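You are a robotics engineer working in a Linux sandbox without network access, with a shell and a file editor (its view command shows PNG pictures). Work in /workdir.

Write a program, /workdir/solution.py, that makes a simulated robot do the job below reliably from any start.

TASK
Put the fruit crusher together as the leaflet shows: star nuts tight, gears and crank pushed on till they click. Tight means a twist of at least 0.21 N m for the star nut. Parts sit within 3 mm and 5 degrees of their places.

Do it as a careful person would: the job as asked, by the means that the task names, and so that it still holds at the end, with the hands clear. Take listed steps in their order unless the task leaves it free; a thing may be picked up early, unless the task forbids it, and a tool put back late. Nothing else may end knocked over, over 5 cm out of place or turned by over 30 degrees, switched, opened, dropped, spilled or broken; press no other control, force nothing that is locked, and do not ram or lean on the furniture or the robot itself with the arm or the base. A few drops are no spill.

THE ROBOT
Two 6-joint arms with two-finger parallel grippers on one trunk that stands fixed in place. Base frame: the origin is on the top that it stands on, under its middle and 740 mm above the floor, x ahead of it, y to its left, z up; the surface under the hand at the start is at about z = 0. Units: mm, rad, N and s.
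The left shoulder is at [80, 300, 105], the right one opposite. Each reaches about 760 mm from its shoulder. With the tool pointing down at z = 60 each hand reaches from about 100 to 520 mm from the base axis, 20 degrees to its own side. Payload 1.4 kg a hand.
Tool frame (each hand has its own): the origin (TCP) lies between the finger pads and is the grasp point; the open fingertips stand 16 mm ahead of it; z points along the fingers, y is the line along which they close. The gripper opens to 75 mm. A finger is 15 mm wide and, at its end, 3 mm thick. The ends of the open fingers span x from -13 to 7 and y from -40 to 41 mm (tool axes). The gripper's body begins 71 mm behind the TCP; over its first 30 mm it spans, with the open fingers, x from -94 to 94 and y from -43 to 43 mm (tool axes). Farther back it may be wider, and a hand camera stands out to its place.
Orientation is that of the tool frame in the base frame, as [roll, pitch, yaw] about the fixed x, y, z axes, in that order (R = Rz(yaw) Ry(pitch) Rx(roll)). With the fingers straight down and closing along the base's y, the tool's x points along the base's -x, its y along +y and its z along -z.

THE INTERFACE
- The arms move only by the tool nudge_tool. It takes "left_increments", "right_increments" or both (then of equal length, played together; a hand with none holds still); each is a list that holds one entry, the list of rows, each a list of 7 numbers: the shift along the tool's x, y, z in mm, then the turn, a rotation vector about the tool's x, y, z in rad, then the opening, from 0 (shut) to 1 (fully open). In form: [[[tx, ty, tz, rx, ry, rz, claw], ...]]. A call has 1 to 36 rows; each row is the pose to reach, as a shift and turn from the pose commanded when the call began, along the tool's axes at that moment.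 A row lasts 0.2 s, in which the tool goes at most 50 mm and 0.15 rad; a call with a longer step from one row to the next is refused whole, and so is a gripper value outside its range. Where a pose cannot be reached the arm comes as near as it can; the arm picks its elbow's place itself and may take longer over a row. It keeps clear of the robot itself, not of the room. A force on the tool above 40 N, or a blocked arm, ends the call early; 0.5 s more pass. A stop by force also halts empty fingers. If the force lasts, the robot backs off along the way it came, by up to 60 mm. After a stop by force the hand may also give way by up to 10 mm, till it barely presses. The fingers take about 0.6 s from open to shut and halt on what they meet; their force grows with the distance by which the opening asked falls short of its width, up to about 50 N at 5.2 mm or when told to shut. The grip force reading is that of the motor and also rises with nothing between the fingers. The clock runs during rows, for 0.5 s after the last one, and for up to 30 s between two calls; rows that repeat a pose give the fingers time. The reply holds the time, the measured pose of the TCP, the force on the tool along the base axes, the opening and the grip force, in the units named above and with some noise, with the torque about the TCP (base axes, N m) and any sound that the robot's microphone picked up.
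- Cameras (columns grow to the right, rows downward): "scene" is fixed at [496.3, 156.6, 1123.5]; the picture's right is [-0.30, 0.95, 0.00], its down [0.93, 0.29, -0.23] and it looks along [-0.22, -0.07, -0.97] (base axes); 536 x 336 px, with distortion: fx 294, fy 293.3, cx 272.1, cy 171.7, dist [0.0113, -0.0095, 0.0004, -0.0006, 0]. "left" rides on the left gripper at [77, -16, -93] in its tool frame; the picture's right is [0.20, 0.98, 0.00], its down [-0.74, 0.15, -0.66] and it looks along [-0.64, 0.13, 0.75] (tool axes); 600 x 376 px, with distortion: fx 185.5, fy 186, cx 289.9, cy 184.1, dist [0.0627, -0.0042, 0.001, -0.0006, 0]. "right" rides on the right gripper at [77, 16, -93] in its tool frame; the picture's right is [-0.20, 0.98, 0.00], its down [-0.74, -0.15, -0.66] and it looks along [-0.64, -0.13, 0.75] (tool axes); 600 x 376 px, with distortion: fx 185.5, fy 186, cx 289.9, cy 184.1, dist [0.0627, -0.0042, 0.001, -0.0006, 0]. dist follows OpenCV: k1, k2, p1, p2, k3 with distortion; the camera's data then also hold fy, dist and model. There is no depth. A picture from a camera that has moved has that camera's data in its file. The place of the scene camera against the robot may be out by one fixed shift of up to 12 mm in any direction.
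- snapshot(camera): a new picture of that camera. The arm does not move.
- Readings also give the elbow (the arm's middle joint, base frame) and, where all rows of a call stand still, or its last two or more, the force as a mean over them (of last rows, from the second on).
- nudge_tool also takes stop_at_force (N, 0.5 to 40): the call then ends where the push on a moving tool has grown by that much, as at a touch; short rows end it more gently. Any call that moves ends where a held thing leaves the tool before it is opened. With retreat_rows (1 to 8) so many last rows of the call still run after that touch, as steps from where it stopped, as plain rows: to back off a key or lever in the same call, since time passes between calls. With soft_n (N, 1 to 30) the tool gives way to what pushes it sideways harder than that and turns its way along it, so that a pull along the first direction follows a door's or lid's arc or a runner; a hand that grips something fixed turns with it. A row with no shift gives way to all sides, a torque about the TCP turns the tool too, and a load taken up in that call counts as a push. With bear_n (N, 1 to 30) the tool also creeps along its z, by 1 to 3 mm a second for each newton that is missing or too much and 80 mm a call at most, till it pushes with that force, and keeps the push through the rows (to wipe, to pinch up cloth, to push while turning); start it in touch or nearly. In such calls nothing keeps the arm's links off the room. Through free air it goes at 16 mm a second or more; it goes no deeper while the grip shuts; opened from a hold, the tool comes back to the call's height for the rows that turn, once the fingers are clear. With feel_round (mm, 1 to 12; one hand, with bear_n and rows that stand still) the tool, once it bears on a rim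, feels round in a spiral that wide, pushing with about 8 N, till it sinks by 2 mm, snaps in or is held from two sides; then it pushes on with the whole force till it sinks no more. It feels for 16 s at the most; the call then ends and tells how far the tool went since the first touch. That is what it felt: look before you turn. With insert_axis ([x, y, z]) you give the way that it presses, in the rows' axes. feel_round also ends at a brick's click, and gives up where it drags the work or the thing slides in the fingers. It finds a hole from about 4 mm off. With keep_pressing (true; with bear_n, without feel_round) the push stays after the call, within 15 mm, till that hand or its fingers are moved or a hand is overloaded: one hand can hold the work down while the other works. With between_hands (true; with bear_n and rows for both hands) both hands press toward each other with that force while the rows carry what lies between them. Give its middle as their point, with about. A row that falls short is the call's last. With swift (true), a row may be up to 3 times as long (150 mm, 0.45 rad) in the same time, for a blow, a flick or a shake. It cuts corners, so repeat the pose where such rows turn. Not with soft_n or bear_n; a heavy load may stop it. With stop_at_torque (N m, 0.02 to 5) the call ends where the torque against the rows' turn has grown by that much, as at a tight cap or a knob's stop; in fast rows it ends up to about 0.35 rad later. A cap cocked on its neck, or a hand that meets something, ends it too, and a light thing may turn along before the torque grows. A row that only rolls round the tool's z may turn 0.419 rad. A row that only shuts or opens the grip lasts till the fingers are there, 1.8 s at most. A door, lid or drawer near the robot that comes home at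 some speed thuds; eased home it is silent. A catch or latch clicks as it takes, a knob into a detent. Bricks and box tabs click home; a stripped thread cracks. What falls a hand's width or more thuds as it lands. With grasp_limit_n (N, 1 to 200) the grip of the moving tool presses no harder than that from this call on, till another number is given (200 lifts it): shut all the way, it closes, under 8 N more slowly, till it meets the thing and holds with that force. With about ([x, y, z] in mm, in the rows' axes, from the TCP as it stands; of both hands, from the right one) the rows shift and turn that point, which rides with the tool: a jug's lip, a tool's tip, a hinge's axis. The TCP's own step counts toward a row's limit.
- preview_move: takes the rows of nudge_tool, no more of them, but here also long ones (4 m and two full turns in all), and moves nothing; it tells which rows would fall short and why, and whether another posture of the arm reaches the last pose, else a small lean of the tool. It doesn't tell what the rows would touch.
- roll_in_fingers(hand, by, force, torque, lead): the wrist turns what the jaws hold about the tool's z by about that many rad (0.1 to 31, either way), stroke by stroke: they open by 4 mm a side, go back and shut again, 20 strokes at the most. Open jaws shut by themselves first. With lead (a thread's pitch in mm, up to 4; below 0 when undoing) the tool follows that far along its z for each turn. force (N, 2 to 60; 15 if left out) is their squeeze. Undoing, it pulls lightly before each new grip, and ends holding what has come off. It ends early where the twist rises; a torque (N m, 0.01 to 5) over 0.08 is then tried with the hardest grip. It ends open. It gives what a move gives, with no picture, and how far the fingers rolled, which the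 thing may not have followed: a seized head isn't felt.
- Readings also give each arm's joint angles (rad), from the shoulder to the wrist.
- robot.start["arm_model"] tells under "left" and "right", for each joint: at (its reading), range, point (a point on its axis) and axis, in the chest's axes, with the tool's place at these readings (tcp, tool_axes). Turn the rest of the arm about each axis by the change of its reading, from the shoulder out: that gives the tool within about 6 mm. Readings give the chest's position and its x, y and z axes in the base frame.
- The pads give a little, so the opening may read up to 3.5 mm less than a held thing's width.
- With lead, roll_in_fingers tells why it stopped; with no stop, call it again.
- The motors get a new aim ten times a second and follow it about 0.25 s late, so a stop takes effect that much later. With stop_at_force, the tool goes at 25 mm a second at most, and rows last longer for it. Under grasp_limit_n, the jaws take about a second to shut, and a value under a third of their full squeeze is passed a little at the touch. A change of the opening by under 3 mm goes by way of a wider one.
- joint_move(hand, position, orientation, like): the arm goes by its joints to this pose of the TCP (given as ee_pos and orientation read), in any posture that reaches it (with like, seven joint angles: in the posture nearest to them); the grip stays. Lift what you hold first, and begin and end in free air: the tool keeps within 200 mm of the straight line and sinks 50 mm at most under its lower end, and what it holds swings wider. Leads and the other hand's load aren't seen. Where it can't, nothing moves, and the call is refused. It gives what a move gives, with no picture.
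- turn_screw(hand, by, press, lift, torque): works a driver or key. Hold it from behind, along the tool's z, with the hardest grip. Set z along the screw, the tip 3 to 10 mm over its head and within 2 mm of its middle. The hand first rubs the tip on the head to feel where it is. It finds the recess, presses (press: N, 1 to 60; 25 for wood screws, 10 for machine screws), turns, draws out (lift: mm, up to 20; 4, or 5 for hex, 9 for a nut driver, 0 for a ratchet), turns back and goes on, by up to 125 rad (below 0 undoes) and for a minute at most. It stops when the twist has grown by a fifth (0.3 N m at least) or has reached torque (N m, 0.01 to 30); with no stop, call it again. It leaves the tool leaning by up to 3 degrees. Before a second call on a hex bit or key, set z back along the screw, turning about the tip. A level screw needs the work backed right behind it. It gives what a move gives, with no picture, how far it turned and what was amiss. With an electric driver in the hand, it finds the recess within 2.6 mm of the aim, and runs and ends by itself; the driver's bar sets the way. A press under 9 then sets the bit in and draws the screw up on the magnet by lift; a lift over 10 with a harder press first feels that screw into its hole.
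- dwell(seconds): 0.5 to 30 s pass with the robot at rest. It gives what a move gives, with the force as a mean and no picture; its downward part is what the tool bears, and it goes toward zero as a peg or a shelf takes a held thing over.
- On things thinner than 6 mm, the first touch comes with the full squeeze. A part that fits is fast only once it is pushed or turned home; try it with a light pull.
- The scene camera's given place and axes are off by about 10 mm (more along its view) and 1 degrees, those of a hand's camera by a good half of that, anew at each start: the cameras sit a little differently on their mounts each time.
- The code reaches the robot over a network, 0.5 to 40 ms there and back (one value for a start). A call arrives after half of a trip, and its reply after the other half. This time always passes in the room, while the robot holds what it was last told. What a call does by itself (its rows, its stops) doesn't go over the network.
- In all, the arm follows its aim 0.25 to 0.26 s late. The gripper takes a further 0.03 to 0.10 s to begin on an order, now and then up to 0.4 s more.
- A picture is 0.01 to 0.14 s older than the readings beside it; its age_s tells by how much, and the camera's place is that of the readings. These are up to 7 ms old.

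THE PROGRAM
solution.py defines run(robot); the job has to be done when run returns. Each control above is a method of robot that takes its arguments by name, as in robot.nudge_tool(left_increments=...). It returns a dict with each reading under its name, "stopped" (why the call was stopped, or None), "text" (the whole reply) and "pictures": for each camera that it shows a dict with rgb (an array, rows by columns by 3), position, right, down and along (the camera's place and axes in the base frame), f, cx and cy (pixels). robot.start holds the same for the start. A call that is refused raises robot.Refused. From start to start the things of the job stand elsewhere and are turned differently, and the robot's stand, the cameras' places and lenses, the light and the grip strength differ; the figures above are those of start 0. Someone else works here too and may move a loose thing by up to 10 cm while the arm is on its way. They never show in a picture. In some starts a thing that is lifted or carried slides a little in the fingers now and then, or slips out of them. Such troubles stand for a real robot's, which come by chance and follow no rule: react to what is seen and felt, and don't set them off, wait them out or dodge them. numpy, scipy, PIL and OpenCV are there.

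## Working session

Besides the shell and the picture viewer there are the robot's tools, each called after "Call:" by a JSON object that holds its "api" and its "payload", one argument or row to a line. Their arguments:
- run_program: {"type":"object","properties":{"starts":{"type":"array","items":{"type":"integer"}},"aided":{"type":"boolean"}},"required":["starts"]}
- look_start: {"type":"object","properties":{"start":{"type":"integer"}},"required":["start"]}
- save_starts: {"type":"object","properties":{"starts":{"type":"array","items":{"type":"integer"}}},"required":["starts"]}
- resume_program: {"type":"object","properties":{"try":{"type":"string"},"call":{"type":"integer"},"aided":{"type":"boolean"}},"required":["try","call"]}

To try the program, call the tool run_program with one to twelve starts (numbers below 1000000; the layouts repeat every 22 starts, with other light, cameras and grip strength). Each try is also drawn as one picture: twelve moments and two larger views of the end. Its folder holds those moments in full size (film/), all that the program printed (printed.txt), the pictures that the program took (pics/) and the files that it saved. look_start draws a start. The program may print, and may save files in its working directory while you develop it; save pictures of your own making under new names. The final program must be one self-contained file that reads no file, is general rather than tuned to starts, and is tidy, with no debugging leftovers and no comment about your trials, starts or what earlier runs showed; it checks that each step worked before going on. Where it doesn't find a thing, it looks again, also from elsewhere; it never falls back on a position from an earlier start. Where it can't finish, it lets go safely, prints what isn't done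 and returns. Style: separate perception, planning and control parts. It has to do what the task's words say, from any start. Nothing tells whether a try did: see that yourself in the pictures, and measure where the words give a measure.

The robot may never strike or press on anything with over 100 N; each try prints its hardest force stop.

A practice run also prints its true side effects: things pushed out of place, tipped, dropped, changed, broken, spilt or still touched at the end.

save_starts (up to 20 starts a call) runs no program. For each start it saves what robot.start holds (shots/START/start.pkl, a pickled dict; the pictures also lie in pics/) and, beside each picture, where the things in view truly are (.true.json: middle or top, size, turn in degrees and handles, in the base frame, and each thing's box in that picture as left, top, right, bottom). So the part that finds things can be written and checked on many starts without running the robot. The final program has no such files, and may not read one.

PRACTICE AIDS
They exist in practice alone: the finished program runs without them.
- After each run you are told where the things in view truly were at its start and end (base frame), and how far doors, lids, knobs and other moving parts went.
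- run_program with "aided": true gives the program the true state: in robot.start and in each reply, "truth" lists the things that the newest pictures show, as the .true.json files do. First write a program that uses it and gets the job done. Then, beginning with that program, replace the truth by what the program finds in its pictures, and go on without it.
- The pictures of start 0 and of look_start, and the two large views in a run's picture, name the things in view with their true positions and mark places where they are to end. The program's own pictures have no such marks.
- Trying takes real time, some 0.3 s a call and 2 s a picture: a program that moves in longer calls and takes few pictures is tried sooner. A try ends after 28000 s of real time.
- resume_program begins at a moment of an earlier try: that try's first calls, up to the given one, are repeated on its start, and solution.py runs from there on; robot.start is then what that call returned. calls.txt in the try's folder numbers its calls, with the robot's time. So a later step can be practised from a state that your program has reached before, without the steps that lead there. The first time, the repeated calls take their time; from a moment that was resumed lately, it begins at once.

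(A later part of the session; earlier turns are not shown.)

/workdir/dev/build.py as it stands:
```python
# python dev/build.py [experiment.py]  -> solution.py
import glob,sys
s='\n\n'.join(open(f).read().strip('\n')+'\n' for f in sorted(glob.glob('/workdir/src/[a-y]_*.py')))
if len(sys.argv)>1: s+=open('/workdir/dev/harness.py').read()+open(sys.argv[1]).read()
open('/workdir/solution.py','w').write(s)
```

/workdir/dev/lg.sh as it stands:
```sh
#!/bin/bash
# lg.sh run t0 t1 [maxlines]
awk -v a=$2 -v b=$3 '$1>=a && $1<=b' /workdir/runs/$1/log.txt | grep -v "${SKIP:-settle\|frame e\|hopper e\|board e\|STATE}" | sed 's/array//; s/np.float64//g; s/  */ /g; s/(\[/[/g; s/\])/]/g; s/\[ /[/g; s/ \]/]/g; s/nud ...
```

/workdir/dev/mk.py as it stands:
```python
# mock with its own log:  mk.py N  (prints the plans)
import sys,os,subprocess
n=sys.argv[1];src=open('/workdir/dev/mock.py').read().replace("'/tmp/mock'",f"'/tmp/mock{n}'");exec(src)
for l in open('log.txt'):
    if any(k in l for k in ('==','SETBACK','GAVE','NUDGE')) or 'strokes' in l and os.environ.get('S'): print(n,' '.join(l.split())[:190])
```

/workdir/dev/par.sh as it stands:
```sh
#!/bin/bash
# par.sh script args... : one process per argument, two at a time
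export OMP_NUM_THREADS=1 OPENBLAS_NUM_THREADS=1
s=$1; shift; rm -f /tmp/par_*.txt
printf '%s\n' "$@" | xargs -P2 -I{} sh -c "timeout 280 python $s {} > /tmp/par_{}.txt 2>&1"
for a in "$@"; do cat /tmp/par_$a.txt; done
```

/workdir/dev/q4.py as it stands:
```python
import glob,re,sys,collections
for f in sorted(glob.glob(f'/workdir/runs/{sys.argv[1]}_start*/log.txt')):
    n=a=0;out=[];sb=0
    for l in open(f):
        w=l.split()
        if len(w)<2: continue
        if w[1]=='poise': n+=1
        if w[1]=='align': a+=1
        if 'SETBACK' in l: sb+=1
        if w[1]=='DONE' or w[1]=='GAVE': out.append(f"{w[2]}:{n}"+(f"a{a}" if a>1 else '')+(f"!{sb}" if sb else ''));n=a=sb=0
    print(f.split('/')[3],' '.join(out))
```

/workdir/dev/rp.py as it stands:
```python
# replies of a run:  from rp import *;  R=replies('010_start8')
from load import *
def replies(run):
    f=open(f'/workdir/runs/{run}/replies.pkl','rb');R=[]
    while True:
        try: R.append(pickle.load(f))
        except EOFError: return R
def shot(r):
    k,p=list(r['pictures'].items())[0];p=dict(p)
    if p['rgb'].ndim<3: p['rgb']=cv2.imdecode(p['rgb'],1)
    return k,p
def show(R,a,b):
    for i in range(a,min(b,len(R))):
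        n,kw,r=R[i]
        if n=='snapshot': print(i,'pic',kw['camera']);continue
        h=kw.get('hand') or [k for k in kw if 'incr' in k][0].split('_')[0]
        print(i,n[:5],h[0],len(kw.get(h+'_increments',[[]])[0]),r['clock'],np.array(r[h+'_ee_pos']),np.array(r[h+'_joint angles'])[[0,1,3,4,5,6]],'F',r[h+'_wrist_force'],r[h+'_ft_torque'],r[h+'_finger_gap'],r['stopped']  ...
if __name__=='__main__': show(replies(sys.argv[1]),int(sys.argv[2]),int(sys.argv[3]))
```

```bash
cd /workdir/dev; export OMP_NUM_THREADS=1 OPENBLAS_NUM_THREADS=1; cat xmock.py | head -40; python build.py xmock.py && ./par.sh mk.py 12 14
```

```text
def main(robot):
    J = JOB[0] = Job(robot); truth_start(J, robot.start['truth']); J.run()
run = guarded(main)
The fruit crusher is put together.
clock 980 cpu 102 {'calls': 460, 'pics': 109}
12 0.0 == pulp dish right lies [ 250. -140. 30.] grip [-0.1 0.3 -1. ] [ 64. -20.5 39.4] final [345.1 -10.5 81.7] [ 0.1 0.3 -1. ] 7.4 cpu1
12 14.2 == pulp dish right held [ 249.9 -140.1 59.6] grip [-0.1 0.3 -1. ] [ 64. -20.4 39.4] final [345.1 -10.4 81.7] [ 0.1 0.3 -1. ] 6.8 cpu2
12 47.4 NUDGE right [0. 1. 0.] z [ 0.3 0.3 -0.9] x [-1. 0.2 -0.2] cpu9
12 76.4 NUDGE left [-1. 0. 0.] z [ 0.1 -0. -1. ] x [-1. 0.3 -0.1] cpu18
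12 101.3 == bearing right lies [ 484. -308. 29.] grip [ 0. -0.4 -0.9] [ 0. 6.8 21.7] final [305.2 66.2 102.7] [ 0.4 -0. -0.9] 5.8 cpu27
12 111.5 == bearing right held [ 483.9 -308. 58.4] grip [ 0. -0.4 -0.9] [-0. 6.8 21.7] final [305.2 66.1 102.7] [ 0.4 -0. -0.9] 5.0 cpu28
12 131.2 == bearing right lies [ 485. -236. 29.] grip [ 0. 0.4 -0.9] [ 0. 5.3 29. ] final [273.3 66.1 110. ] [ 0.4 -0. -0.9] 5.4 cpu38
12 147.2 == bearing right held [ 484.9 -236. 58.4] grip [ 0. 0.4 -0.9] [-0. 5.3 28.9] final [273.3 66.2 109.9] [ 0.4 -0. -0.9] 4.9 cpu39
12 172.2 == bearing right lies [494. -93. 29.] grip [ 0. -0.3 -1. ] [ 0. 5.8 21.9] final [306.2 -46.2 102.9] [ 0.3 -0. -1. ] 6.9 cpu48
12 190.9 == bearing right held [494. -93. 58.8] grip [ 0. -0.3 -1. ] [ 0. 5.8 22. ] final [306.2 -46.1 103. ] [ 0.3 -0. -1. ] 4.6 cpu48
12 210.4 == bearing left lies [135. 35. 17.] grip [-0.1 0. -1. ] [-5.8 0. 24.8] rest [375. 225.7 36.8] [-0.1 0.1 -1. ] 10.9 cpu56
12 226.3 == bearing left held [135. 35.2 46.5] grip [-0.1 0. -1. ] [-5.8 -0. 24.8] rest [375. 225.7 36.8] [-0.1 0.1 -1. ] 10.3 cpu63
12 241.8 == bearing left lies [380.1 223. 29. ] grip [ 0. -0.4 -0.9] [ 0. -5.3 29. ] final [273.3 -46.1 110. ] [ 0.4 -0. -0.9] 5.5 cpu67
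12 250.9 == bearing left held [379.9 223. 58.5] grip [-0. -0.4 -0.9] [ 0. -5.3 29. ] final [273.3 -46.1 110. ] [ 0.4 -0. -0.9] 5.1 cpu67
12 274.5 == white roller left lies [214. 209. 32.] grip [ 0. -1. -0.3] [0. 6.7 8.9] final [312. 18.9 101.3] [ 0. -0.3 -1. ] 4.2 cpu68
12 288.7 == white roller left held [213.7 209.1 61.6] grip [ 0. -1. -0.3] [0. 6.7 8.6] final [312. 18.6 101.3] [-0. -0.3 -1. ] 4.1 cpu69
12 307.8 == black roller left lies [299. 200. 32.] grip [ 0. -1. -0.3] [ 0. 10.1 7.8] final [262.9 17.8 112.4] [ 0.5 -0.3 -0.8] 8.2 cpu73
12 320.8 == black roller left held [298.8 200. 61.6] grip [ 0. -1. -0.3] [ 0. 10.1 7.5] final [262.9 17.5 112.4] [ 0.5 -0.3 -0.8] 6.9 cpu74
12 337.9 == hopper right lies [ 258. -324. 46.] grip [-0.3 -0.3 -0.9] [ 5.2 64.9 61.6] final [284.8 -54.9 177.9] [ 0.3 0.3 -0.9] 3.8 cpu75
12 351.5 == hopper right held [ 257.9 -324. 75.6] grip [-0.3 -0.3 -0.9] [ 5.2 64.9 61.6] final [284.8 -54.9 177.9] [ 0.3 0.3 -0.9] 4.1 cpu75
12 368.0 == star nut left lies [229. 430. 24.] grip [ 0. 0.1 -1. ] [ 0. 3.3 23. ] final [198.3 10. 141.3] [ 0.1 -0. -1. ] 3.7 cpu79
12 380.3 == star nut left held [228.7 430.1 53.6] grip [-0. 0.1 -1. ] [-0. 3.3 23. ] final [198.3 10. 141.3] [ 0.1 -0. -1. ] 4.6 cpu79
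12 558.2 == star nut left lies [132. 170. 12.] grip [ 0. -0.5 -0.9] [ 0. 5.8 31.5] final [385. 15.8 149.8] [ 0. -0.5 -0.9] 9.2 cpu98
12 567.3 == star nut left held [131.9 170.1 41.7] grip [ 0. -0.5 -0.9] [ 0. 5.6 31.7] final [385. 15.6 150. ] [ 0. -0.5 -0.9] 8.0 cpu98
12 830.5 == white gear left lies [461. 14. 22.] grip [ 0. 0.4 -0.9] [ 0. -3.7 26.5] final [312. 104.5 98.3] [ 0. -0.9 -0.4] 6.5 cpu100
12 839.6 == white gear left held [460.8 13.9 52.1] grip [-0. 0.4 -0.9] [ 0. -3.5 26.5] final [312. 104.5 98.1] [-0. -0.9 -0.4] 6.3 cpu100
12 871.9 == black gear left lies [472. 281. 22.] grip [ 0. 0.4 -0.9] [ 0. -3.7 26.5] final [270.6 104.5 97.2] [-0.3 -0.9 -0.3] 7.5 cpu101
12 890.0 == black gear left held [471.9 281. 51.4] grip [ 0. 0.4 -0.9] [-0. -3.7 26.4] final [268.9 104.4 98.1] [-0.1 -0.9 -0.4] 6.9 cpu101
12 918.8 == crank left lies [450. 139. 38.] grip [ 0.4 0. -0.9] [-6.3 0. 23. ] final [312. 121. 100.9] [ 0. -0.9 -0.4] 6.3 cpu102
12 939.2 == crank left held [449.9 139. 67.4] grip [ 0.4 0. -0.9] [-6.3 -0. 23. ] final [312. 121. 100.9] [-0. -0.9 -0.4] 6.4 cpu102
The fruit crusher is put together.
clock 900 cpu 72 {'calls': 458, 'pics': 114}
14 0.0 == pulp dish right lies [250. -40. 30.] grip [-0.1 -0.5 -0.9] [63.9 3.6 38.8] final [234.8 106.4 81.1] [-0.1 0.5 -0.9] 7.1 cpu1
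14 14.0 == pulp dish right held [249.9 -40.1 59.5] grip [-0.1 -0.5 -0.9] [63.9 3.6 38.8] final [234.8 106.4 81.1] [-0.1 0.5 -0.9] 6.3 cpu2
14 50.7 NUDGE left [ 0. -1. 0.] z [ 0.2 -0.3 -0.9] x [-1. -0.2 -0.1] cpu7
14 76.2 NUDGE right [1. 0. 0.] z [ 0.2 0.3 -0.9] x [-0.1 -1. -0.3] cpu12
14 106.9 == bearing left lies [382. -27. 29.] grip [ 0. -0.1 -1. ] [ 0. 4.8 21.9] final [307.2 166.2 102.9] [ 0.1 -0. -1. ] 6.5 cpu21
14 117.0 == bearing left held [381.7 -27.5 58.8] grip [-0. -0.1 -1. ] [-0. 4.9 21.8] final [307.1 166.2 102.8] [ 0.1 -0. -1. ] 4.6 cpu21
14 139.2 == bearing left lies [511. -18. 17.] grip [ 0. -0.6 -0.8] [ 0. 3.8 21.9] final [264.2 166.2 102.9] [ 0.6 -0. -0.8] 5.6 cpu31
14 158.2 == bearing left held [511.1 -18.1 46.6] grip [-0. -0.6 -0.8] [-0. 3.8 21.8] final [264.2 166.2 102.8] [ 0.6 -0. -0.8] 4.8 cpu32
14 180.3 == bearing right lies [ 488. -277. 29.] grip [ 0. -0.3 -1. ] [ 0. 5.8 21.9] final [306.2 53.9 102.9] [ 0.3 -0. -1. ] 7.5 cpu39
14 196.2 == bearing right held [ 487.9 -277. 58.4] grip [-0. -0.3 -1. ] [-0. 5.8 21.9] final [306.2 53.8 102.9] [ 0.3 -0. -1. ] 5.9 cpu39
14 214.3 == bearing right lies [142. 7. 9.] grip [-0.8 0. -0.6] [10.3 0. 24.9] rest [204. -68.5 40.7] [-0.3 0.5 -0.8] 16.1 cpu45
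14 228.5 == bearing right held [142. 6.8 38.5] grip [-0.8 -0. -0.6] [10.3 0. 24.9] rest [204. -68.5 40.7] [-0.3 0.5 -0.8] 11.0 cpu48
14 242.1 == bearing left lies [200. -61.5 29. ] grip [ 0. -0.1 -1. ] [ 0. 4.8 21.9] final [263.2 53.9 102.9] [ 0.1 -0. -1. ] 5.2 cpu49
14 261.9 == bearing left held [200. -61.4 58.4] grip [-0. -0.1 -1. ] [-0. 4.8 21.8] final [263.2 53.8 102.8] [ 0.1 -0. -1. ] 4.7 cpu50
14 283.7 == white roller left lies [214. 309. 32.] grip [ 0. -1. 0.] [0. 6. 5.] final [311. 115. 100.5] [ 0.2 0. -1. ] 3.9 cpu50
14 298.7 == white roller left held [213.9 309. 61.7] grip [ 0. -1. -0.] [0. 6. 5.] final [311. 115. 100.5] [ 0.2 -0. -1. ] 4.1 cpu51
14 317.0 == black roller left lies [299. 300. 32.] grip [ 0. -1. -0.3] [ 0. 10.1 7.8] final [262.9 117.8 112.4] [ 0.5 -0.3 -0.8] 8.3 cpu53
14 329.2 == black roller left held [298.9 300. 61.6] grip [-0. -1. -0.3] [ 0. 10.1 7.8] final [262.9 117.8 112.4] [ 0.5 -0.3 -0.8] 6.9 cpu53
14 348.1 == hopper right lies [ 348. -281. 46.] grip [-0.3 -0.3 -0.9] [ 5.2 64.9 61.6] final [284.8 45.1 177.9] [ 0.3 0.3 -0.9] 3.9 cpu54
14 366.6 == hopper right held [ 347.9 -281. 75.5] grip [-0.3 -0.3 -0.9] [ 5.1 64.9 61.6] final [284.9 45.1 177.9] [ 0.3 0.3 -0.9] 4.1 cpu54
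14 383.9 == star nut left lies [360. 315. 24.] grip [ 0. 0.4 -0.9] [ 0. 1.8 23.7] final [196.8 110. 142. ] [ 0.4 -0. -0.9] 3.4 cpu56
14 398.7 == star nut left held [359.7 314.9 53.5] grip [-0. 0.4 -0.9] [ 0. 1.5 23.5] final [196.5 110. 141.8] [ 0.4 -0. -0.9] 4.2 cpu56
14 553.6 == star nut left lies [438. 392. 24.] grip [ 0. -0.3 -1. ] [ 0. 5.2 21.3] final [380. 111.3 139.6] [ 0.2 -0.1 -1. ] 4.4 cpu62
14 564.8 == star nut left held [437.9 391.9 53.4] grip [ 0. -0.3 -1. ] [ 0. 5.1 21.3] final [380. 111.3 139.6] [ 0.3 -0.1 -1. ] 4.5 cpu63
14 729.3 == white gear left lies [369. 435. 22.] grip [ 0. 0.4 -0.9] [ 0. -3.7 26.5] final [311.1 204.5 98.1] [ 0.1 -0.9 -0.4] 6.5 cpu65
14 738.2 == white gear left held [368.9 434.9 51.5] grip [ 0. 0.4 -0.9] [ 0. -3.7 26.4] final [311.1 204.4 98.1] [ 0.1 -0.9 -0.4] 6.3 cpu66
14 767.8 == black gear left lies [484. 157. 22.] grip [ 0. 0.4 -0.9] [ 0. -3.7 26.5] final [268. 204.5 98.3] [ 0. -0.9 -0.4] 7.0 cpu67
14 787.5 == black gear left held [483.9 157. 51.4] grip [ 0. 0.4 -0.9] [-0. -3.7 26.4] final [268. 204.4 98.3] [ 0. -0.9 -0.4] 6.2 cpu68
14 820.6 == crank left lies [121. 478. 11.] grip [ 0. -0.9 -0.5] [57.6 8.6 44.2] rest [196.5 500.4 44.5] [ 0.8 -0.1 -0.6] 11.2 cpu70
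14 836.6 == crank left held [121.1 477.8 40.7] grip [-0. -0.9 -0.5] [57.6 8.6 44.2] rest [196.5 500.4 44.5] [ 0.8 -0.1 -0.6] 11.6 cpu71
14 849.5 == crank left lies [204.3 468.5 37.8] grip [ 0.4 0. -0.9] [-6.3 0. 23. ] final [310.4 221. 100.7] [ 0.1 -0.9 -0.4] 6.2 cpu71
14 860.0 == crank left held [204.2 468.4 67.4] grip [ 0.4 -0. -0.9] [-6.2 0. 23.1] final [310.4 221.1 100.6] [ 0.1 -0.9 -0.4] 6.4 cpu72
```

```bash
cd /workdir/dev; SKIP='frame e\|hopper e\|board e\|STATE\|stops so far\|settle' W=190 ./lg.sh 024_start54 1200 1400 90
```

```text
1202.5 push 7.5 1 2 [0.6 7.8 -2.4] [0.1 0.2 -0.4] F [0.6 1.3 0.5] gap 21.1 ([22., 142., 50.], -90.0, 97)
1203.8 push 0 1 3 [0.9 4.9 -2.5] [0.4 1.3 0.4] F [-2.5 6.6 -0.2] gap 21.1 ([22., 142., 50.], -90.0, 97)
1208.9 bring_home [0.7 4.1 -2.5] [0.3 1.7 0.4] F [1.6 1.3 -0.3] gap 21.1 ([22., 142., 50.], -90.0, 97)
1213.3 poise 23.0 [-0.4 23.5 -1.7] [0.1 0. -0.] F [0.5 -1.4 -2.9] gap 21.1 ([22., 142., 50.], -90.0, 97)
1215.8 push 7.5 1 2 [-0.6 8.9 -2.6] [-0. 0.3 0.1] F [-0.6 1.2 1.4] gap 21.1 ([22., 142., 50.], -90.0, 97)
1217.1 push 0 1 3 [-0.3 4.9 -2.7] [-0. 0.9 0.6] F [-0.4 7. 3.] gap 21.1 ([22., 142., 50.], -90.0, 97)
1222.2 bring_home [0. 3.9 -2.2] [-0.2 0.8 0.6] F [0.6 0. 0.7] gap 21.1 ([22., 142., 50.], -90.0, 97)
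1226.6 poise 23.0 [-3. 23.3 1.2] [0. -0.4 0.1] F [3.8 0.4 1.] gap 21.1 ([22., 142., 50.], -90.0, 97)
1228.9 push 7.5 1 2 [-1.8 9.5 -2.3] [0.3 -0. 0.4] F [0.6 1.8 0.3] gap 21.1 ([22., 142., 50.], -90.0, 97)
1230.5 push 0 1 3 [-1.2 4.9 -2.6] [0.5 0.6 1.1] F [-2.6 5.4 0.7] gap 21.1 ([22., 142., 50.], -90.0, 97)
1235.5 bring_home [-1. 3.1 -2.4] [0.5 1. 1.2] F [1.8 1.6 1.9] gap 21.1 ([22., 142., 50.], -90.0, 97)
1239.9 poise 23.0 [-0.7 24.5 1.2] [0. 0.3 0.2] F [-3.7 0.1 -1.9] gap 21.1 ([22., 142., 50.], -90.0, 97)
1242.4 push 7.5 1 2 [-0.7 10.1 -2.] [0.9 0.7 0.3] F [-1.6 2.6 -1.5] gap 21.1 ([22., 142., 50.], -90.0, 97)
1244.0 push 0 1 3 [-1. 4.6 -2.4] [1.1 1.1 0.6] F [-2.2 3.1 -0.1] gap 21.1 ([22., 142., 50.], -90.0, 97)
1249.0 bring_home [-0.7 2.5 -2.2] [1. 1.2 0.3] F [-1.8 0.4 -2.6] gap 21.1 ([22., 142., 50.], -90.0, 97)
1250.6 p130l crank e0.65 t0.81 sh0.85 len427 d [0. 1.1 -0.3] [-0.6 -0.5 0.2] near+0.05 
1252.6 p131r crank e0.58 t0.92 sh0.69 len193 d [-0.2 -0.8 0.2] [-0.4 0.1 0.1] near+-0.00 
1252.6 align 3 [-1. 27.8 -0.7] [-0.3 -0.3 0.4] F [3.6 -1.4 -1.] gap 21.1 ([23., 143., 53.], -86.0, 99)
1256.8 poise 23.0 [0.4 24.3 2.1] [-0.2 -0.4 -0.2] F [2.4 0.6 1.] gap 21.1 ([23., 143., 53.], -86.0, 99)
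1259.3 push 7.5 1 2 [-1.6 8. -2.3] [0. 0.1 -0.1] F [-0.3 2.1 -0.2] gap 21.1 ([23., 143., 53.], -86.0, 99)
1260.6 push 0 1 3 [-0.7 4.6 -2.5] [0.6 1.2 0.7] F [-4.6 5.3 -1.3] gap 21.1 ([23., 143., 53.], -86.0, 99)
1265.7 bring_home [-0.4 3.4 -1.9] [0.5 1.4 0.6] F [2.6 1.1 0.] gap 21.1 ([23., 143., 53.], -86.0, 99)
1270.1 poise 23.0 [2.4 23.9 -2.2] [-0. 0.5 0.2] F [3.2 -0.1 0.] gap 21.1 ([23., 143., 53.], -86.0, 99)
1272.7 push 7.5 1 2 [1.5 8.9 -2.2] [-0.1 1.2 -0.1] F [-3.3 2.6 -1.9] gap 21.1 ([23., 143., 53.], -86.0, 99)
1274.2 push 0 1 3 [1. 3.9 -2.5] [0.6 2.1 0.6] F [-1.4 5.9 1.3] gap 21.1 ([23., 143., 53.], -86.0, 99)
1279.3 bring_home [0.6 2.5 -1.9] [0.5 2.7 0.6] F [-1. 0.4 -1.7] gap 21.1 ([23., 143., 53.], -86.0, 99)
1283.6 poise 23.0 [3.4 24.5 -3.8] [0.3 -0.1 0.1] F [1.2 0.6 -1.8] gap 21.1 ([23., 143., 53.], -86.0, 99)
1286.2 push 7.5 1 2 [0.9 6.4 -2.] [-0.4 0. -0.6] F [0.5 1.9 2.1] gap 21.1 ([23., 143., 53.], -86.0, 99)
1287.5 push 0 1 3 [1.1 3.1 -2.3] [-0.2 1.1 0.3] F [-0.9 5.7 4.] gap 21.1 ([23., 143., 53.], -86.0, 99)
1292.6 bring_home [0.8 1.5 -1.4] [-0.6 1.3 0.2] F [1.6 2.1 1.1] gap 21.1 ([23., 143., 53.], -86.0, 99)
1296.9 poise 23.0 [-1.8 23.3 -5.3] [0.1 0.1 -0.2] F [0.1 -1.3 -3.3] gap 21.1 ([23., 143., 53.], -86.0, 99)
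1299.3 push 7.5 1 2 [-0.8 8.3 -2.3] [-0.7 0.1 -0.3] F [-2.2 3.3 1.3] gap 21.1 ([23., 143., 53.], -86.0, 99)
1300.6 push 0 1 3 [-0.6 2.1 -1.7] [-0.7 0.8 0.4] F [0.3 5.4 3.2] gap 21.1 ([23., 143., 53.], -86.0, 99)
1305.7 bring_home [-0.2 1.3 -1.5] [-1. 1.1 0.5] F [-1.4 1.6 0.2] gap 21.1 ([23., 143., 53.], -86.0, 99)
1310.0 poise 23.0 [-3.9 24.1 -3.9] [0.2 0.3 0.] F [-4.4 -0.9 -2.4] gap 21.1 ([23., 143., 53.], -86.0, 99)
1312.5 push 7.5 1 2 [-2. 8.2 -2.2] [-0. -0.3 -0.1] F [0.4 1.2 0.9] gap 21.1 ([23., 143., 53.], -86.0, 99)
1313.9 push 0 1 3 [-1.9 2. -1.7] [0. 0.1 0.5] F [1. 4.4 3.] gap 21.1 ([23., 143., 53.], -86.0, 99)
1318.9 bring_home [-0.4 1.1 -1.3] [-0.2 0.3 0.7] F [-0.3 1.8 0.] gap 21.1 ([23., 143., 53.], -86.0, 99)
1321.4 poise 23.0 [-3.7 23.6 2.] [-0.2 0.1 0.1] F [-4.7 -2.1 -2.3] gap 21.1 ([23., 143., 53.], -86.0, 99)
1324.0 push 7.5 1 2 [-1.7 10.5 -1.3] [0.7 0.1 0.7] F [4.1 2.4 1.2] gap 21.1 ([23., 143., 53.], -86.0, 99)
1325.5 push 0 1 3 [-2. 2.8 -1.6] [0.6 0.2 0.5] F [-1.9 2.6 -2.4] gap 21.1 ([23., 143., 53.], -86.0, 99)
1326.4 #632 None heard: snap
1327.2 bring_home [0.2 2. -2.3] [0.8 -0.1 0.7] F [-1.7 0.7 -2.] gap 21.1 ([23., 143., 53.], -86.0, 99)
1329.8 p132l crank e0.68 t0.93 sh1.00 len406 d [0.4 4. -0.2] [1.5 -0.4 -0.9] near+0.00 
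1329.8 DONE 12 crank [1. 0.3 2.6 0.9 -1.3 0.] ([23., 122., 55.], -2.0, 90) [[290.0, -42.0], 90.0)]
```

```bash
cd /workdir/src; cat o_mounting.py
```

```text
# ======================================================================
# Control III: bringing a part onto its seat
# ======================================================================

class Fitting:
    """Brings the part that a hand holds onto its seat; SEARCH holds the offsets that it tries in each round."""

    BITE, SEARCH, FLAT_VIEW = 4.0, (circle(1.3, 4), circle(2.4, 7)), 0.0

    def __init__(self, handler, hop, seat):
        self.handler, self.seat, self.play, self.world = handler, seat, hop.drop_play, handler.world
        self.hand, self.arm, self.part, self.frame = hop.hand, handler.arms[hop.hand], hop.hand.held, self.world.frame
        self.goal, self.aside = inverse(self.frame.pose) @ hop.target, np.zeros(3)
        self.spare = (self.goal - seat.local)[:3, 3] @ seat.outward

    @property
    def outward(self):
        return self.frame.pose[:3, :3] @ self.seat.outward

    @property
    def local(self):
        return inverse(self.frame.pose) @ self.part.pose

    @property
    def out(self):
        """How far the part still has to go."""
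        return (self.local - self.seat.local)[:3, 3] @ self.seat.outward

    def target(self, out):
        """The part's pose when it is that far out of its seat."""
        return self.frame.pose @ moved(self.goal, (out - self.spare) * self.seat.outward + self.aside)

    def tool(self, out):
        return self.target(out) @ inverse(self.part.local)

    def path(self):
        """Poses that the tool is going to pass."""
        return [self.tool(self.spare), self.tool(self.spare) @ shift(z=-BACK_OFF)]

    def push(self, out, force, step):
        self.arm.press(self.arm.straight(self.tool(out), step), -force * self.outward, self.part.local[:3, 3])

    def poise(self, out):
        self.arm.line(self.tool(out + 1), 6)
        self.arm.settle(self.tool(out), 0.6, 3, self.part.local[:3, 3], self.outward)

    def wiggle(self, out):
        """Rocks the part about its way in, and rubs it round on the rim that it has met."""
        phases, middle = np.linspace(0, 2 * PI, 17)[1:], self.target(out)[:3, 3]
        angles = 1.4 / self.part.shape.radius * np.sin(phases)
        rubs = np.minimum(3 * np.sin(phases / 2), 2)[:, None] * np.c_[np.cos(2 * phases), np.sin(2 * phases)]
        across = axes_pose(self.outward, X)[:3, :2]
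        tools = [moved(turned(self.tool(out), angle * self.outward, middle), across @ rub) for angle, rub in zip(angles, rubs)]
        self.arm.press(self.arm.joints_for(tools), -self.outward, self.part.local[:3, 3])

    def align(self, doubt):
        """Hovers before the seat, and learns from both hands' cameras how the part lies to it."""
        self.aside = np.zeros(3)
        self.arm.line(self.tool(self.seat.travel + HOVER + 2), 6)
        self.arm.make_aim_sure()
        self.world.belief.loosen(self.part, self.part.about_middle(spread(1.2, 0)) + self.hand.grip_slack(doubt, 2 * doubt))
        self.handler.watch(self.hand, self.part)
        self.handler.witness(self.hand, self.part, self.part.pose[:3, 3], self.arm.joints_for(self.path()), self.FLAT_VIEW)

    def enter(self):
        """Tells whether the part got past the rim of its seat."""
        inside = self.seat.travel - self.BITE
        self.poise(self.seat.travel + HOVER - 1)
        self.push(inside - 4, 1, 2)
        if self.out > inside:
            self.wiggle(inside - 4)
        return self.out < inside

    def bring_home(self):
        """Tells whether the part went all the way."""
        for force, near_enough in ((2, 2.5), (6, 6.0)):
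            self.push(self.spare - 2, force * (self.spare < 1), 5)
            if self.spare + 2.5 < self.out < self.seat.travel - self.BITE:
                self.wiggle(max(self.out - 6, self.spare - 2))
            self.arm.relax()
            if self.out < self.spare + near_enough:
                return True
        return False

    def mount(self):
        """Tries spot by spot round where the way in seems to be; if none will do, a small part is taken anew."""
        across = axes_pose(self.seat.outward, X)[:3, :2]
        for doubt, offsets in zip((1, 3), self.SEARCH):
            self.align(doubt)
            for offset in [np.zeros(2), *offsets]:
                self.aside = across @ offset
                if self.enter() and self.bring_home():
                    return
            self.world.belief.loosen(self.frame, self.frame.about_middle(spread((0.5, 0.5, 0), (0, 0, 0.2))))
        self.arm.line(self.tool(self.seat.travel + 20), 6)
        self.hand.grip = replace(self.hand.grip, mounts=not self.part.kind.small)
        raise Setback(f"the {self.seat.name} does not go on")

    def release(self, out=0.0, slack=spread(1.5, 1.5)):
        seated = self.frame.pose @ moved(self.seat.nearest(self.local), out * self.seat.outward)
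        self.part.put(self.frame, seated, slack)
        self.seat.part = self.part
        self.handler.let_go(self.hand, self.play)

    def run(self):
        self.handler.carry(self.hand, self.target(self.seat.travel + 20))
        self.mount()
        self.release()


class DishFitting(Fitting):
    """The dish has room all round, so nothing guides it: it is steered all the way down."""

    def enter(self):
        self.poise(self.seat.travel + HOVER)
        self.arm.line(self.tool(self.spare + 20), 12)
        self.poise(self.spare + 4)
        return True

    def bring_home(self):
        self.push(self.spare - 1, 0, 5)
        self.arm.relax()
        return self.out < self.spare + 10

    def release(self):
        super().release(slack=spread((2, 2, 0.3), (0.3, 0.3, 2)))


class RollerFitting(Fitting):
    """The forks guide a roller from the sides, but it has little play along its shaft."""

    SEARCH = grid(0, (1.6, -1.6, 3.2, -3.2), 0)[:, :2], grid((0, 2, -2), (2.2, -2.2), 0)[:, :2]


class ClickFitting(Fitting):
    """A gear or the crank is pushed along its shaft till it clicks."""

    BITE, SEARCH = 7.5, (circle(2.5, 4), circle(4.0, 7))

    def bring_home(self):
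        sounds = len(self.handler.sounds)
        self.push(0, 1, 3)
        if self.out > 5:
            self.wiggle(0)
        for force in (4, 7, 10, 14):
            if self.out < 7 and not self.handler.has_clicked(sounds):
                self.arm.press([self.hand.motors], -force * self.outward, self.part.local[:3, 3], begin=0.6)
                self.world.belief.loosen(self.frame, self.frame.about_middle(spread((0.03, 0.1, 0), (0, 0, 0.03))) * force ** 2)
        self.arm.relax()
        return self.handler.has_clicked(sounds)


class NutFitting(Fitting):
    """A star nut is turned on the top of its stud till its thread has caught. Its collar shows only from low down."""

    FLAT_VIEW = 6.0

    def __init__(self, handler, hop, seat):
        super().__init__(handler, hop, seat)
        self.angle = first_turn(self.world, self.hand, hop.target, seat.travel)
        self.start = self.goal = self.goal @ rot_z(self.angle)

    def turning(self, out, step):
        angles = np.linspace(0, self.angle, int(self.angle / step) + 2)
        return self.target(out) @ rot_z(-angles) @ inverse(self.part.local)

    def path(self):
        turning = self.turning(self.seat.travel, 0.4)
        return [*turning, turning[-1] @ shift(z=-BACK_OFF)]

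    def enter(self):
        self.poise(self.seat.travel + HOVER - 1)
        self.push(self.seat.travel - 2, 2, 2)
        path = self.arm.joints_for(self.turning(self.seat.travel - 2, 0.09)[1:])
        self.arm.press(path, -2 * self.outward, self.part.local[:3, 3], begin=1.0)
        self.arm.relax()
        return True

    def bring_home(self):
        """Tells whether the nut stands a light pull."""
        before = self.out
        self.arm.line(moved(self.hand.tool.pose, 7 * self.outward), 2.5)
        caught = self.out < before + 3
        if caught:
            self.arm.relax()
        return caught

    def release(self):
        super().release(self.seat.travel - 1)


class Centring:
    """Looks down at the dish that was let go in the frame, and nudges it to the middle of its place."""

    TOLERANCES = 1.7, 1.7, 2.0, 2.0, 2.3, 2.3

    def __init__(self, handler, seat):
        self.handler, self.world, self.seat, self.dish = handler, handler.world, seat, seat.part

    @property
    def miss(self):
        """The way that the dish still has to go, in its own axes."""
        return apply(inverse(self.dish.local), self.seat.local[:3, 3]) * (1, 1, 0)

    def measure(self, hands):
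        sightings = [self.handler.look_down(hand, self.dish) for hand in hands]
        if not any(sighting.seen for sighting in sightings):
            raise Missing(self.dish, "is not on its seat")

    def nudge(self):
        """Pushes the dish along the axis on which it is farther off; returns the hand that did it."""
        axis = np.abs(self.miss).argmax()
        way = np.eye(3)[axis] * np.sign(self.miss[axis])
        hand, touching = best_nudge(self.world, self.dish, way, self.miss @ way)
        arm = self.handler.arms[hand]

        def tool(onward, up=0.0):
            return self.dish.pose @ moved(touching, onward * way + up * Z)

        self.handler.park(self.world.other(hand))
        self.handler.go(hand, hand.motors_for(hand.eased(tool(-NUDGE_START, NUDGE_RISE))))
        self.handler.look(hand)
        arm.line(tool(-NUDGE_START))
        self.handler.look(hand)
        arm.line(tool(-4), 3)
        if arm.settle(tool(-3), 1.0) < 3:
            travel = self.miss @ way - 0.8
            arm.line(tool(travel - 1), 1.5)
            arm.settle(tool(travel), 0.6, 3)
            self.dish.local = self.dish.local @ shift(*travel * way)
            self.world.belief.loosen(self.dish, spread(0.7 + 1.3 * np.abs(way) - 0.6 * Z, (0.1, 0.1, 1)))
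        arm.line(tool(-NUDGE_START), 5)
        arm.line(tool(-NUDGE_START, NUDGE_RISE))
        return hand

    def run(self):
        self.measure(sorted(self.world.hands, key=lambda hand: -sweep(hand.motors, PARKED)))
        for tolerance in self.TOLERANCES:
            if norm(self.miss) > tolerance:
                hand = self.nudge()
                self.measure([hand, self.world.other(hand)])
        if not self.seat.holds(self.dish.local):
            raise Setback(f"the {self.seat.name} does not sit right")
        self.seat.done = True


class Tightening:
    """Runs a nut that has caught its thread down the stud, stroke by stroke, and tightens it.

    On the way down the grip is so light that the pads slip before the thread takes harm.
    """

    SQUEEZE, SEATED, TIGHT, TORQUE = 3.0, 0.2, 0.5, 0.7

    def __init__(self, handler, seat):
        self.handler, self.seat, self.nut, self.frame = handler, seat, seat.part, handler.world.frame
        self.stroke = best_stroke(handler.world, seat)
        self.hand, self.arm, self.rise = self.stroke.hand, handler.arms[self.stroke.hand], 0.0

    @property
    def out(self):
        return float(np.clip((self.nut.local - self.seat.local)[2, 3], 0, self.seat.travel))

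    @property
    def twist(self):
        """The torque with which the nut holds against the hand, with the joints' friction."""
        lever = (self.hand.tool.pose[:3, 3] - self.nut.middle) / 1000
        return (self.arm.torque + np.cross(lever, self.arm.force))[2]

    def tool(self, share=1.0):
        """The tool's pose when it has made that share of the stroke."""
        return self.frame.pose @ self.seat.local @ shift(z=self.out) @ rot_z(-share * self.stroke.angle) @ self.stroke.tool

    def aims(self, shares):
        return self.arm.lead(self.arm.joints_for([moved(self.tool(share), self.rise * Z) for share in shares]))

    def strokes(self, count):
        """Ends with the fingers still shut, and tells whether the nut went along with them."""
        shares = np.linspace(0, 1, int(self.stroke.angle / 0.33) + 2)
        back, forth = self.aims(shares[-2::-1]), self.aims(shares[1:])
        wide, narrow = (NUT_WIDTH + 2 * STROKE_PLAY) / FULL_GAP, (NUT_WIDTH - self.SQUEEZE) / FULL_GAP
        aims = [self.arm.aim] + (back + back[-1:] * 2 + forth + forth[-1:] * 2) * count
        openings = ([wide] * (len(back) + 2) + [narrow] * (len(forth) + 2)) * count
        if self.arm.play(aims[:-1], openings, swift=True)["stopped"]:
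            return False
        if not NUT_WIDTH - self.SQUEEZE + 0.7 < self.hand.gap < NUT_WIDTH + 2:
            return False
        angle = count * self.stroke.angle
        self.nut.local = self.nut.local @ shift(z=-min(PITCH * angle / (2 * PI), self.out)) @ rot_z(-angle)
        self.handler.world.belief.loosen(self.nut, spread((0, 0, 0.3), (0, 0, 4)))
        self.rise = np.clip(self.rise + 0.6 * (self.tool() - self.hand.tool.pose)[2, 3], -5, 5)
        return True

    def regain(self, share):
        """Opens the fingers and brings them to that share of the stroke."""
        self.arm.set_gap(NUT_WIDTH + 2 * STROKE_PLAY)
        self.arm.make_aim_sure()
        self.arm.line(self.tool(share))
        self.arm.settle(self.tool(share))

    def wrench(self):
        """Twists the nut with the hardest grip and a set torque; tells whether it held against that."""
        self.regain(0.2)
        self.arm.set_gap(0)
        if not NUT_WIDTH - 7 < self.hand.gap < NUT_WIDTH + 2:
            raise Setback(f"the fingers closed to {self.hand.gap:.0f} mm on the star nut")
        for _ in range(3):
            onward = turned(self.hand.tool.pose, -0.01 * Z, self.nut.middle)
            self.arm.press(self.arm.joints_for([onward]), np.zeros(3), np.zeros(3), -1000 * self.TORQUE * Z)
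            if self.twist > self.TIGHT:
                self.arm.relax()
                return True
        self.regain(1.0)
        return False

    def run(self):
        self.handler.reach(self.hand, self.nut, self.tool, NUT_WIDTH + 2 * STROKE_PLAY)
        count = 2 if self.stroke.angle > 60 * DEG else 3
        for _ in range(int(1.8 * self.seat.travel / PITCH * 2 * PI / self.stroke.angle / count)):
            if (not self.strokes(count) or self.twist > self.SEATED or self.out == 0) and self.wrench():
                break
        else:
            raise Setback("the star nut does not get tight")
        self.handler.let_go(self.hand, STROKE_PLAY)
        self.handler.watch(self.hand, self.nut)
        if self.out > 3.5:
            raise Setback(f"the star nut is stiff {self.out:.0f} mm above its seat")
        self.seat.done = True


def verify(handler, seat):
    """Looks at a part that was let go on its seat, from the side too if there is any doubt.

    That a gear or the crank has clicked tells more about its place than a picture does.
    """
    part = seat.part
    hand = min(handler.world.hands, key=lambda hand: norm(hand.tool.pose[:3, 3] - part.middle))
    sightings = [handler.sight(hand, part)]
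    if sightings[0].score < SURE_FIT or sightings[0].share < 0.3 or not seat.holds(part.local):
        sightings.append(handler.witness(hand, part, part.middle))
    if all(sighting.absent for sighting in sightings):
        raise Missing(part, "is not on its seat")
    if not (handler.has_clicked() if seat.clicks else seat.holds(part.local)):
        seat.part = None
        raise Setback(f"the {seat.name} does not sit right")
    seat.done = True


def fitting_for(seat):
    special = {DISH: DishFitting, WHITE_ROLLER: RollerFitting, BLACK_ROLLER: RollerFitting, NUT: NutFitting}
    return ClickFitting if seat.clicks else special.get(seat.kind, Fitting)
```

```bash
cd /workdir/dev; SKIP='frame e\|hopper e\|board e\|STATE\|stops so far\|settle' W=190 ./lg.sh 024_start54 1130 1203 40; cat w3.py; python q4.py 024 | cut -c1-220
```

```text
1132.3 p122r gear e0.78 t0.66 sh0.91 len302 d [0.3 -2.2 0.5] [1. -0. -0.1] near+0.00 
1132.3 align 1 [-2.3 26.7 -2.7] [1.7 0.4 -0.2] F [0.4 1.6 1.] gap 20.6 ([-23., 105., 80.], -1.0, 89)
1135.4 poise 24.0 [0.5 23.8 -0.3] [-0.4 -0.5 0.1] F [-0.2 -0.4 2.6] gap 20.6 ([-23., 105., 80.], -1.0, 89)
1137.8 push 8.5 1 2 [0.3 14.7 -1.7] [-0.2 1.6 0.8] F [-2.7 10.6 2.7] gap 20.6 ([-23., 105., 80.], -1.0, 89)
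1141.8 wiggle 8.5 [-0.8 6.5 -0.2] [-0.2 -0.6 -0.4] F [-3.8 -1.2 -2.3] gap 20.6 ([-23., 105., 80.], -1.0, 89)
1143.1 push 0 1 3 [-0.4 -0.3 -0.2] [-0.2 -0.1 -0.4] F [-2.1 2.4 -2.3] gap 20.6 ([-23., 105., 80.], -1.0, 89)
1145.0 #491 None heard: snap
1145.9 bring_home [0.5 -1.8 0.] [-0.4 -0.4 -0.4] F [1.7 -1.4 -0.7] gap 20.6 ([-23., 105., 80.], -1.0, 89)
1148.8 p123l gear e0.60 t0.58 sh0.92 len292 d [-2. -1.3 0.2] [-1.4 0.1 -0.2] near+-0.00 
1148.8 DONE 11 black gear [-2. -0.3 -0.8 -1.2 0.2 0.] ([-23., 75., 83.], 0.0, 90) [[290.0, -40.0], 90.0)]
1148.8 == crank left lies [192.2 298.2 37.8] grip [0.6 0. -0.8] [-0.9 0. 21.9] final [312. 63.5 96.4] [-0.2 -0.8 -0.6] 8.2 cpu178
1158.4 p124l crank e0.72 t0.87 sh1.00 len473 d [-0.2 0.5 1.8] [-0.2 0.2 0.] near+-0.00 
1160.9 p125l crank e0.66 t0.83 sh1.00 len498 d [-0.1 -0.1 0.9] [-0.1 0. 0.1] near+0.00 
1166.0 p126l crank e0.79 t0.76 sh0.83 len423 d [-0.6 -1.5 4.5] [4.9 3.9 1.5] near+0.00 
1166.0 took gap 21.1 inhand [2.1 0.1 1.2 -1.3 -6.2 1.1] ([-97., 343., 55.], 140.0, 15)
1166.0 == crank left held [192.9 297.4 71.4] grip [0.5 0. -0.9] [-0.8 -0.5 20.9] final [312.1 62.5 96.2] [-0. -0.9 -0.5] 8.6 cpu179
1172.0 p127l crank e0.69 t0.85 sh0.85 len426 d [-0. 0.6 -0.1] [0.5 -0.1 0.4] near+-0.00 
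1173.6 p128l crank e0.70 t0.81 sh0.85 len426 d [-0.2 1.1 0.4] [1.9 -0. 0.4] near+0.01 
1178.4 p129r crank e0.54 t0.83 sh0.62 len174 d [0.4 -1.7 0.3] [0.1 0.1 -0.] near+-0.02 
1178.4 align 1 [-0.8 25.9 -4.1] [2.5 0.7 0.1] F [0.8 1.5 0.5] gap 21.1 ([22., 142., 50.], -90.0, 97)
1182.5 poise 23.0 [-0.1 23.9 -1.8] [0.1 0.5 0.1] F [-3.5 1. -1.7] gap 21.1 ([22., 142., 50.], -90.0, 97)
1185.0 push 7.5 1 2 [-0.7 7.3 -2.7] [0.1 0.3 -0.3] F [1.1 2. 1.8] gap 21.1 ([22., 142., 50.], -90.0, 97)
1186.4 push 0 1 3 [-0.5 5.5 -2.5] [0.8 0.6 0.7] F [-0.8 3.6 -1.] gap 21.1 ([22., 142., 50.], -90.0, 97)
1190.3 wiggle 0 [-1.2 3.6 -2.8] [1.1 0.5 0.5] F [-4.7 2.7 -1.8] gap 21.1 ([22., 142., 50.], -90.0, 97)
1195.4 bring_home [-1.4 2.9 -2.6] [0.9 0.9 0.5] F [1. 0.3 0.8] gap 21.1 ([22., 142., 50.], -90.0, 97)
1199.7 poise 23.0 [3.5 25.8 -1.] [-0. -0.4 -0.1] F [-1.2 0.2 1.] gap 21.1 ([22., 142., 50.], -90.0, 97)
1202.5 push 7.5 1 2 [0.6 7.8 -2.4] [0.1 0.2 -0.4] F [0.6 1.3 0.5] gap 21.1 ([22., 142., 50.], -90.0, 97)
# joint aims against readings round a time:  w3.py run t0 t1
from rp import *
np.set_printoptions(precision=3,suppress=True,linewidth=200)
R=replies(sys.argv[1]);a,b=map(float,sys.argv[2:4])
for i,(n,kw,r) in enumerate(R):
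    if n in('snapshot','start') or not a<=r['clock']<=b: continue
    h=kw.get('hand') or [k for k in kw if 'incr' in k][0].split('_')[0];rows=kw.get(h+'_increments',[[[0]*7]])[0]
    print(i,h[0],len(rows),r['clock'],np.array(rows[-1][:3]).round(1),r[h+'_ee_pos'],np.array(r[h+'_joint angles'])[[0,1,3,4,5,6]],'F',r[h+'_wrist_force'],r[h+'_finger_gap'],r['stopped'] or '')
024_start28 0:2 1:1 2:1 3:1 4:1 5:1 6:1 7:1 8:1 9:1 10:1 11:1 12:1
024_start31 0:2 1:2 2:1 3:1 4:1 5:1 6:1 7:1 8:1 9:1 10:1 11:1 12:1
024_start33 0:2 1:1 2:1 3:1 4:1 5:1 6:1 7:1 8:1 9:1 10:1 11:1 12:1!1
024_start36 UP:2!4
024_start40 0:2 1:1 2:1!1 3:1!1 4:1 5:1 6:1 7:1 8:1 9:1 10:1 11:1 12:1
024_start44 0:2 1:1 2:1 3:1 4:1 5:1 6:1 7:1 8:1 9:1 10:1 11:1 12:1
024_start46 0:2 1:1 2:1!1 3:1!2 4:1 5:2a2!1 6:1 7:2 8:1 9:1 10:1 11:1 12:1
024_start47 0:2 1:1 2:1 3:1 4:1!1 5:1 6:1 7:1 8:1 9:1 10:1 11:1 12:1
024_start48 0:2 1:1 2:1 3:1 4:1 5:1 6:3 7:1 8:1 9:1 10:1 11:1!1 12:1
024_start54 0:2 1:1 2:1 3:1 4:1 5:1 6:1 7:1 8:1 9:1 10:1 11:1 12:11a2
024_start56 UP:2!4
024_start60 0:2 1:1 2:1!1 3:1 4:1!3 5:1 6:3 7:1 8:1 9:1 10:1 11:1 12:2
```

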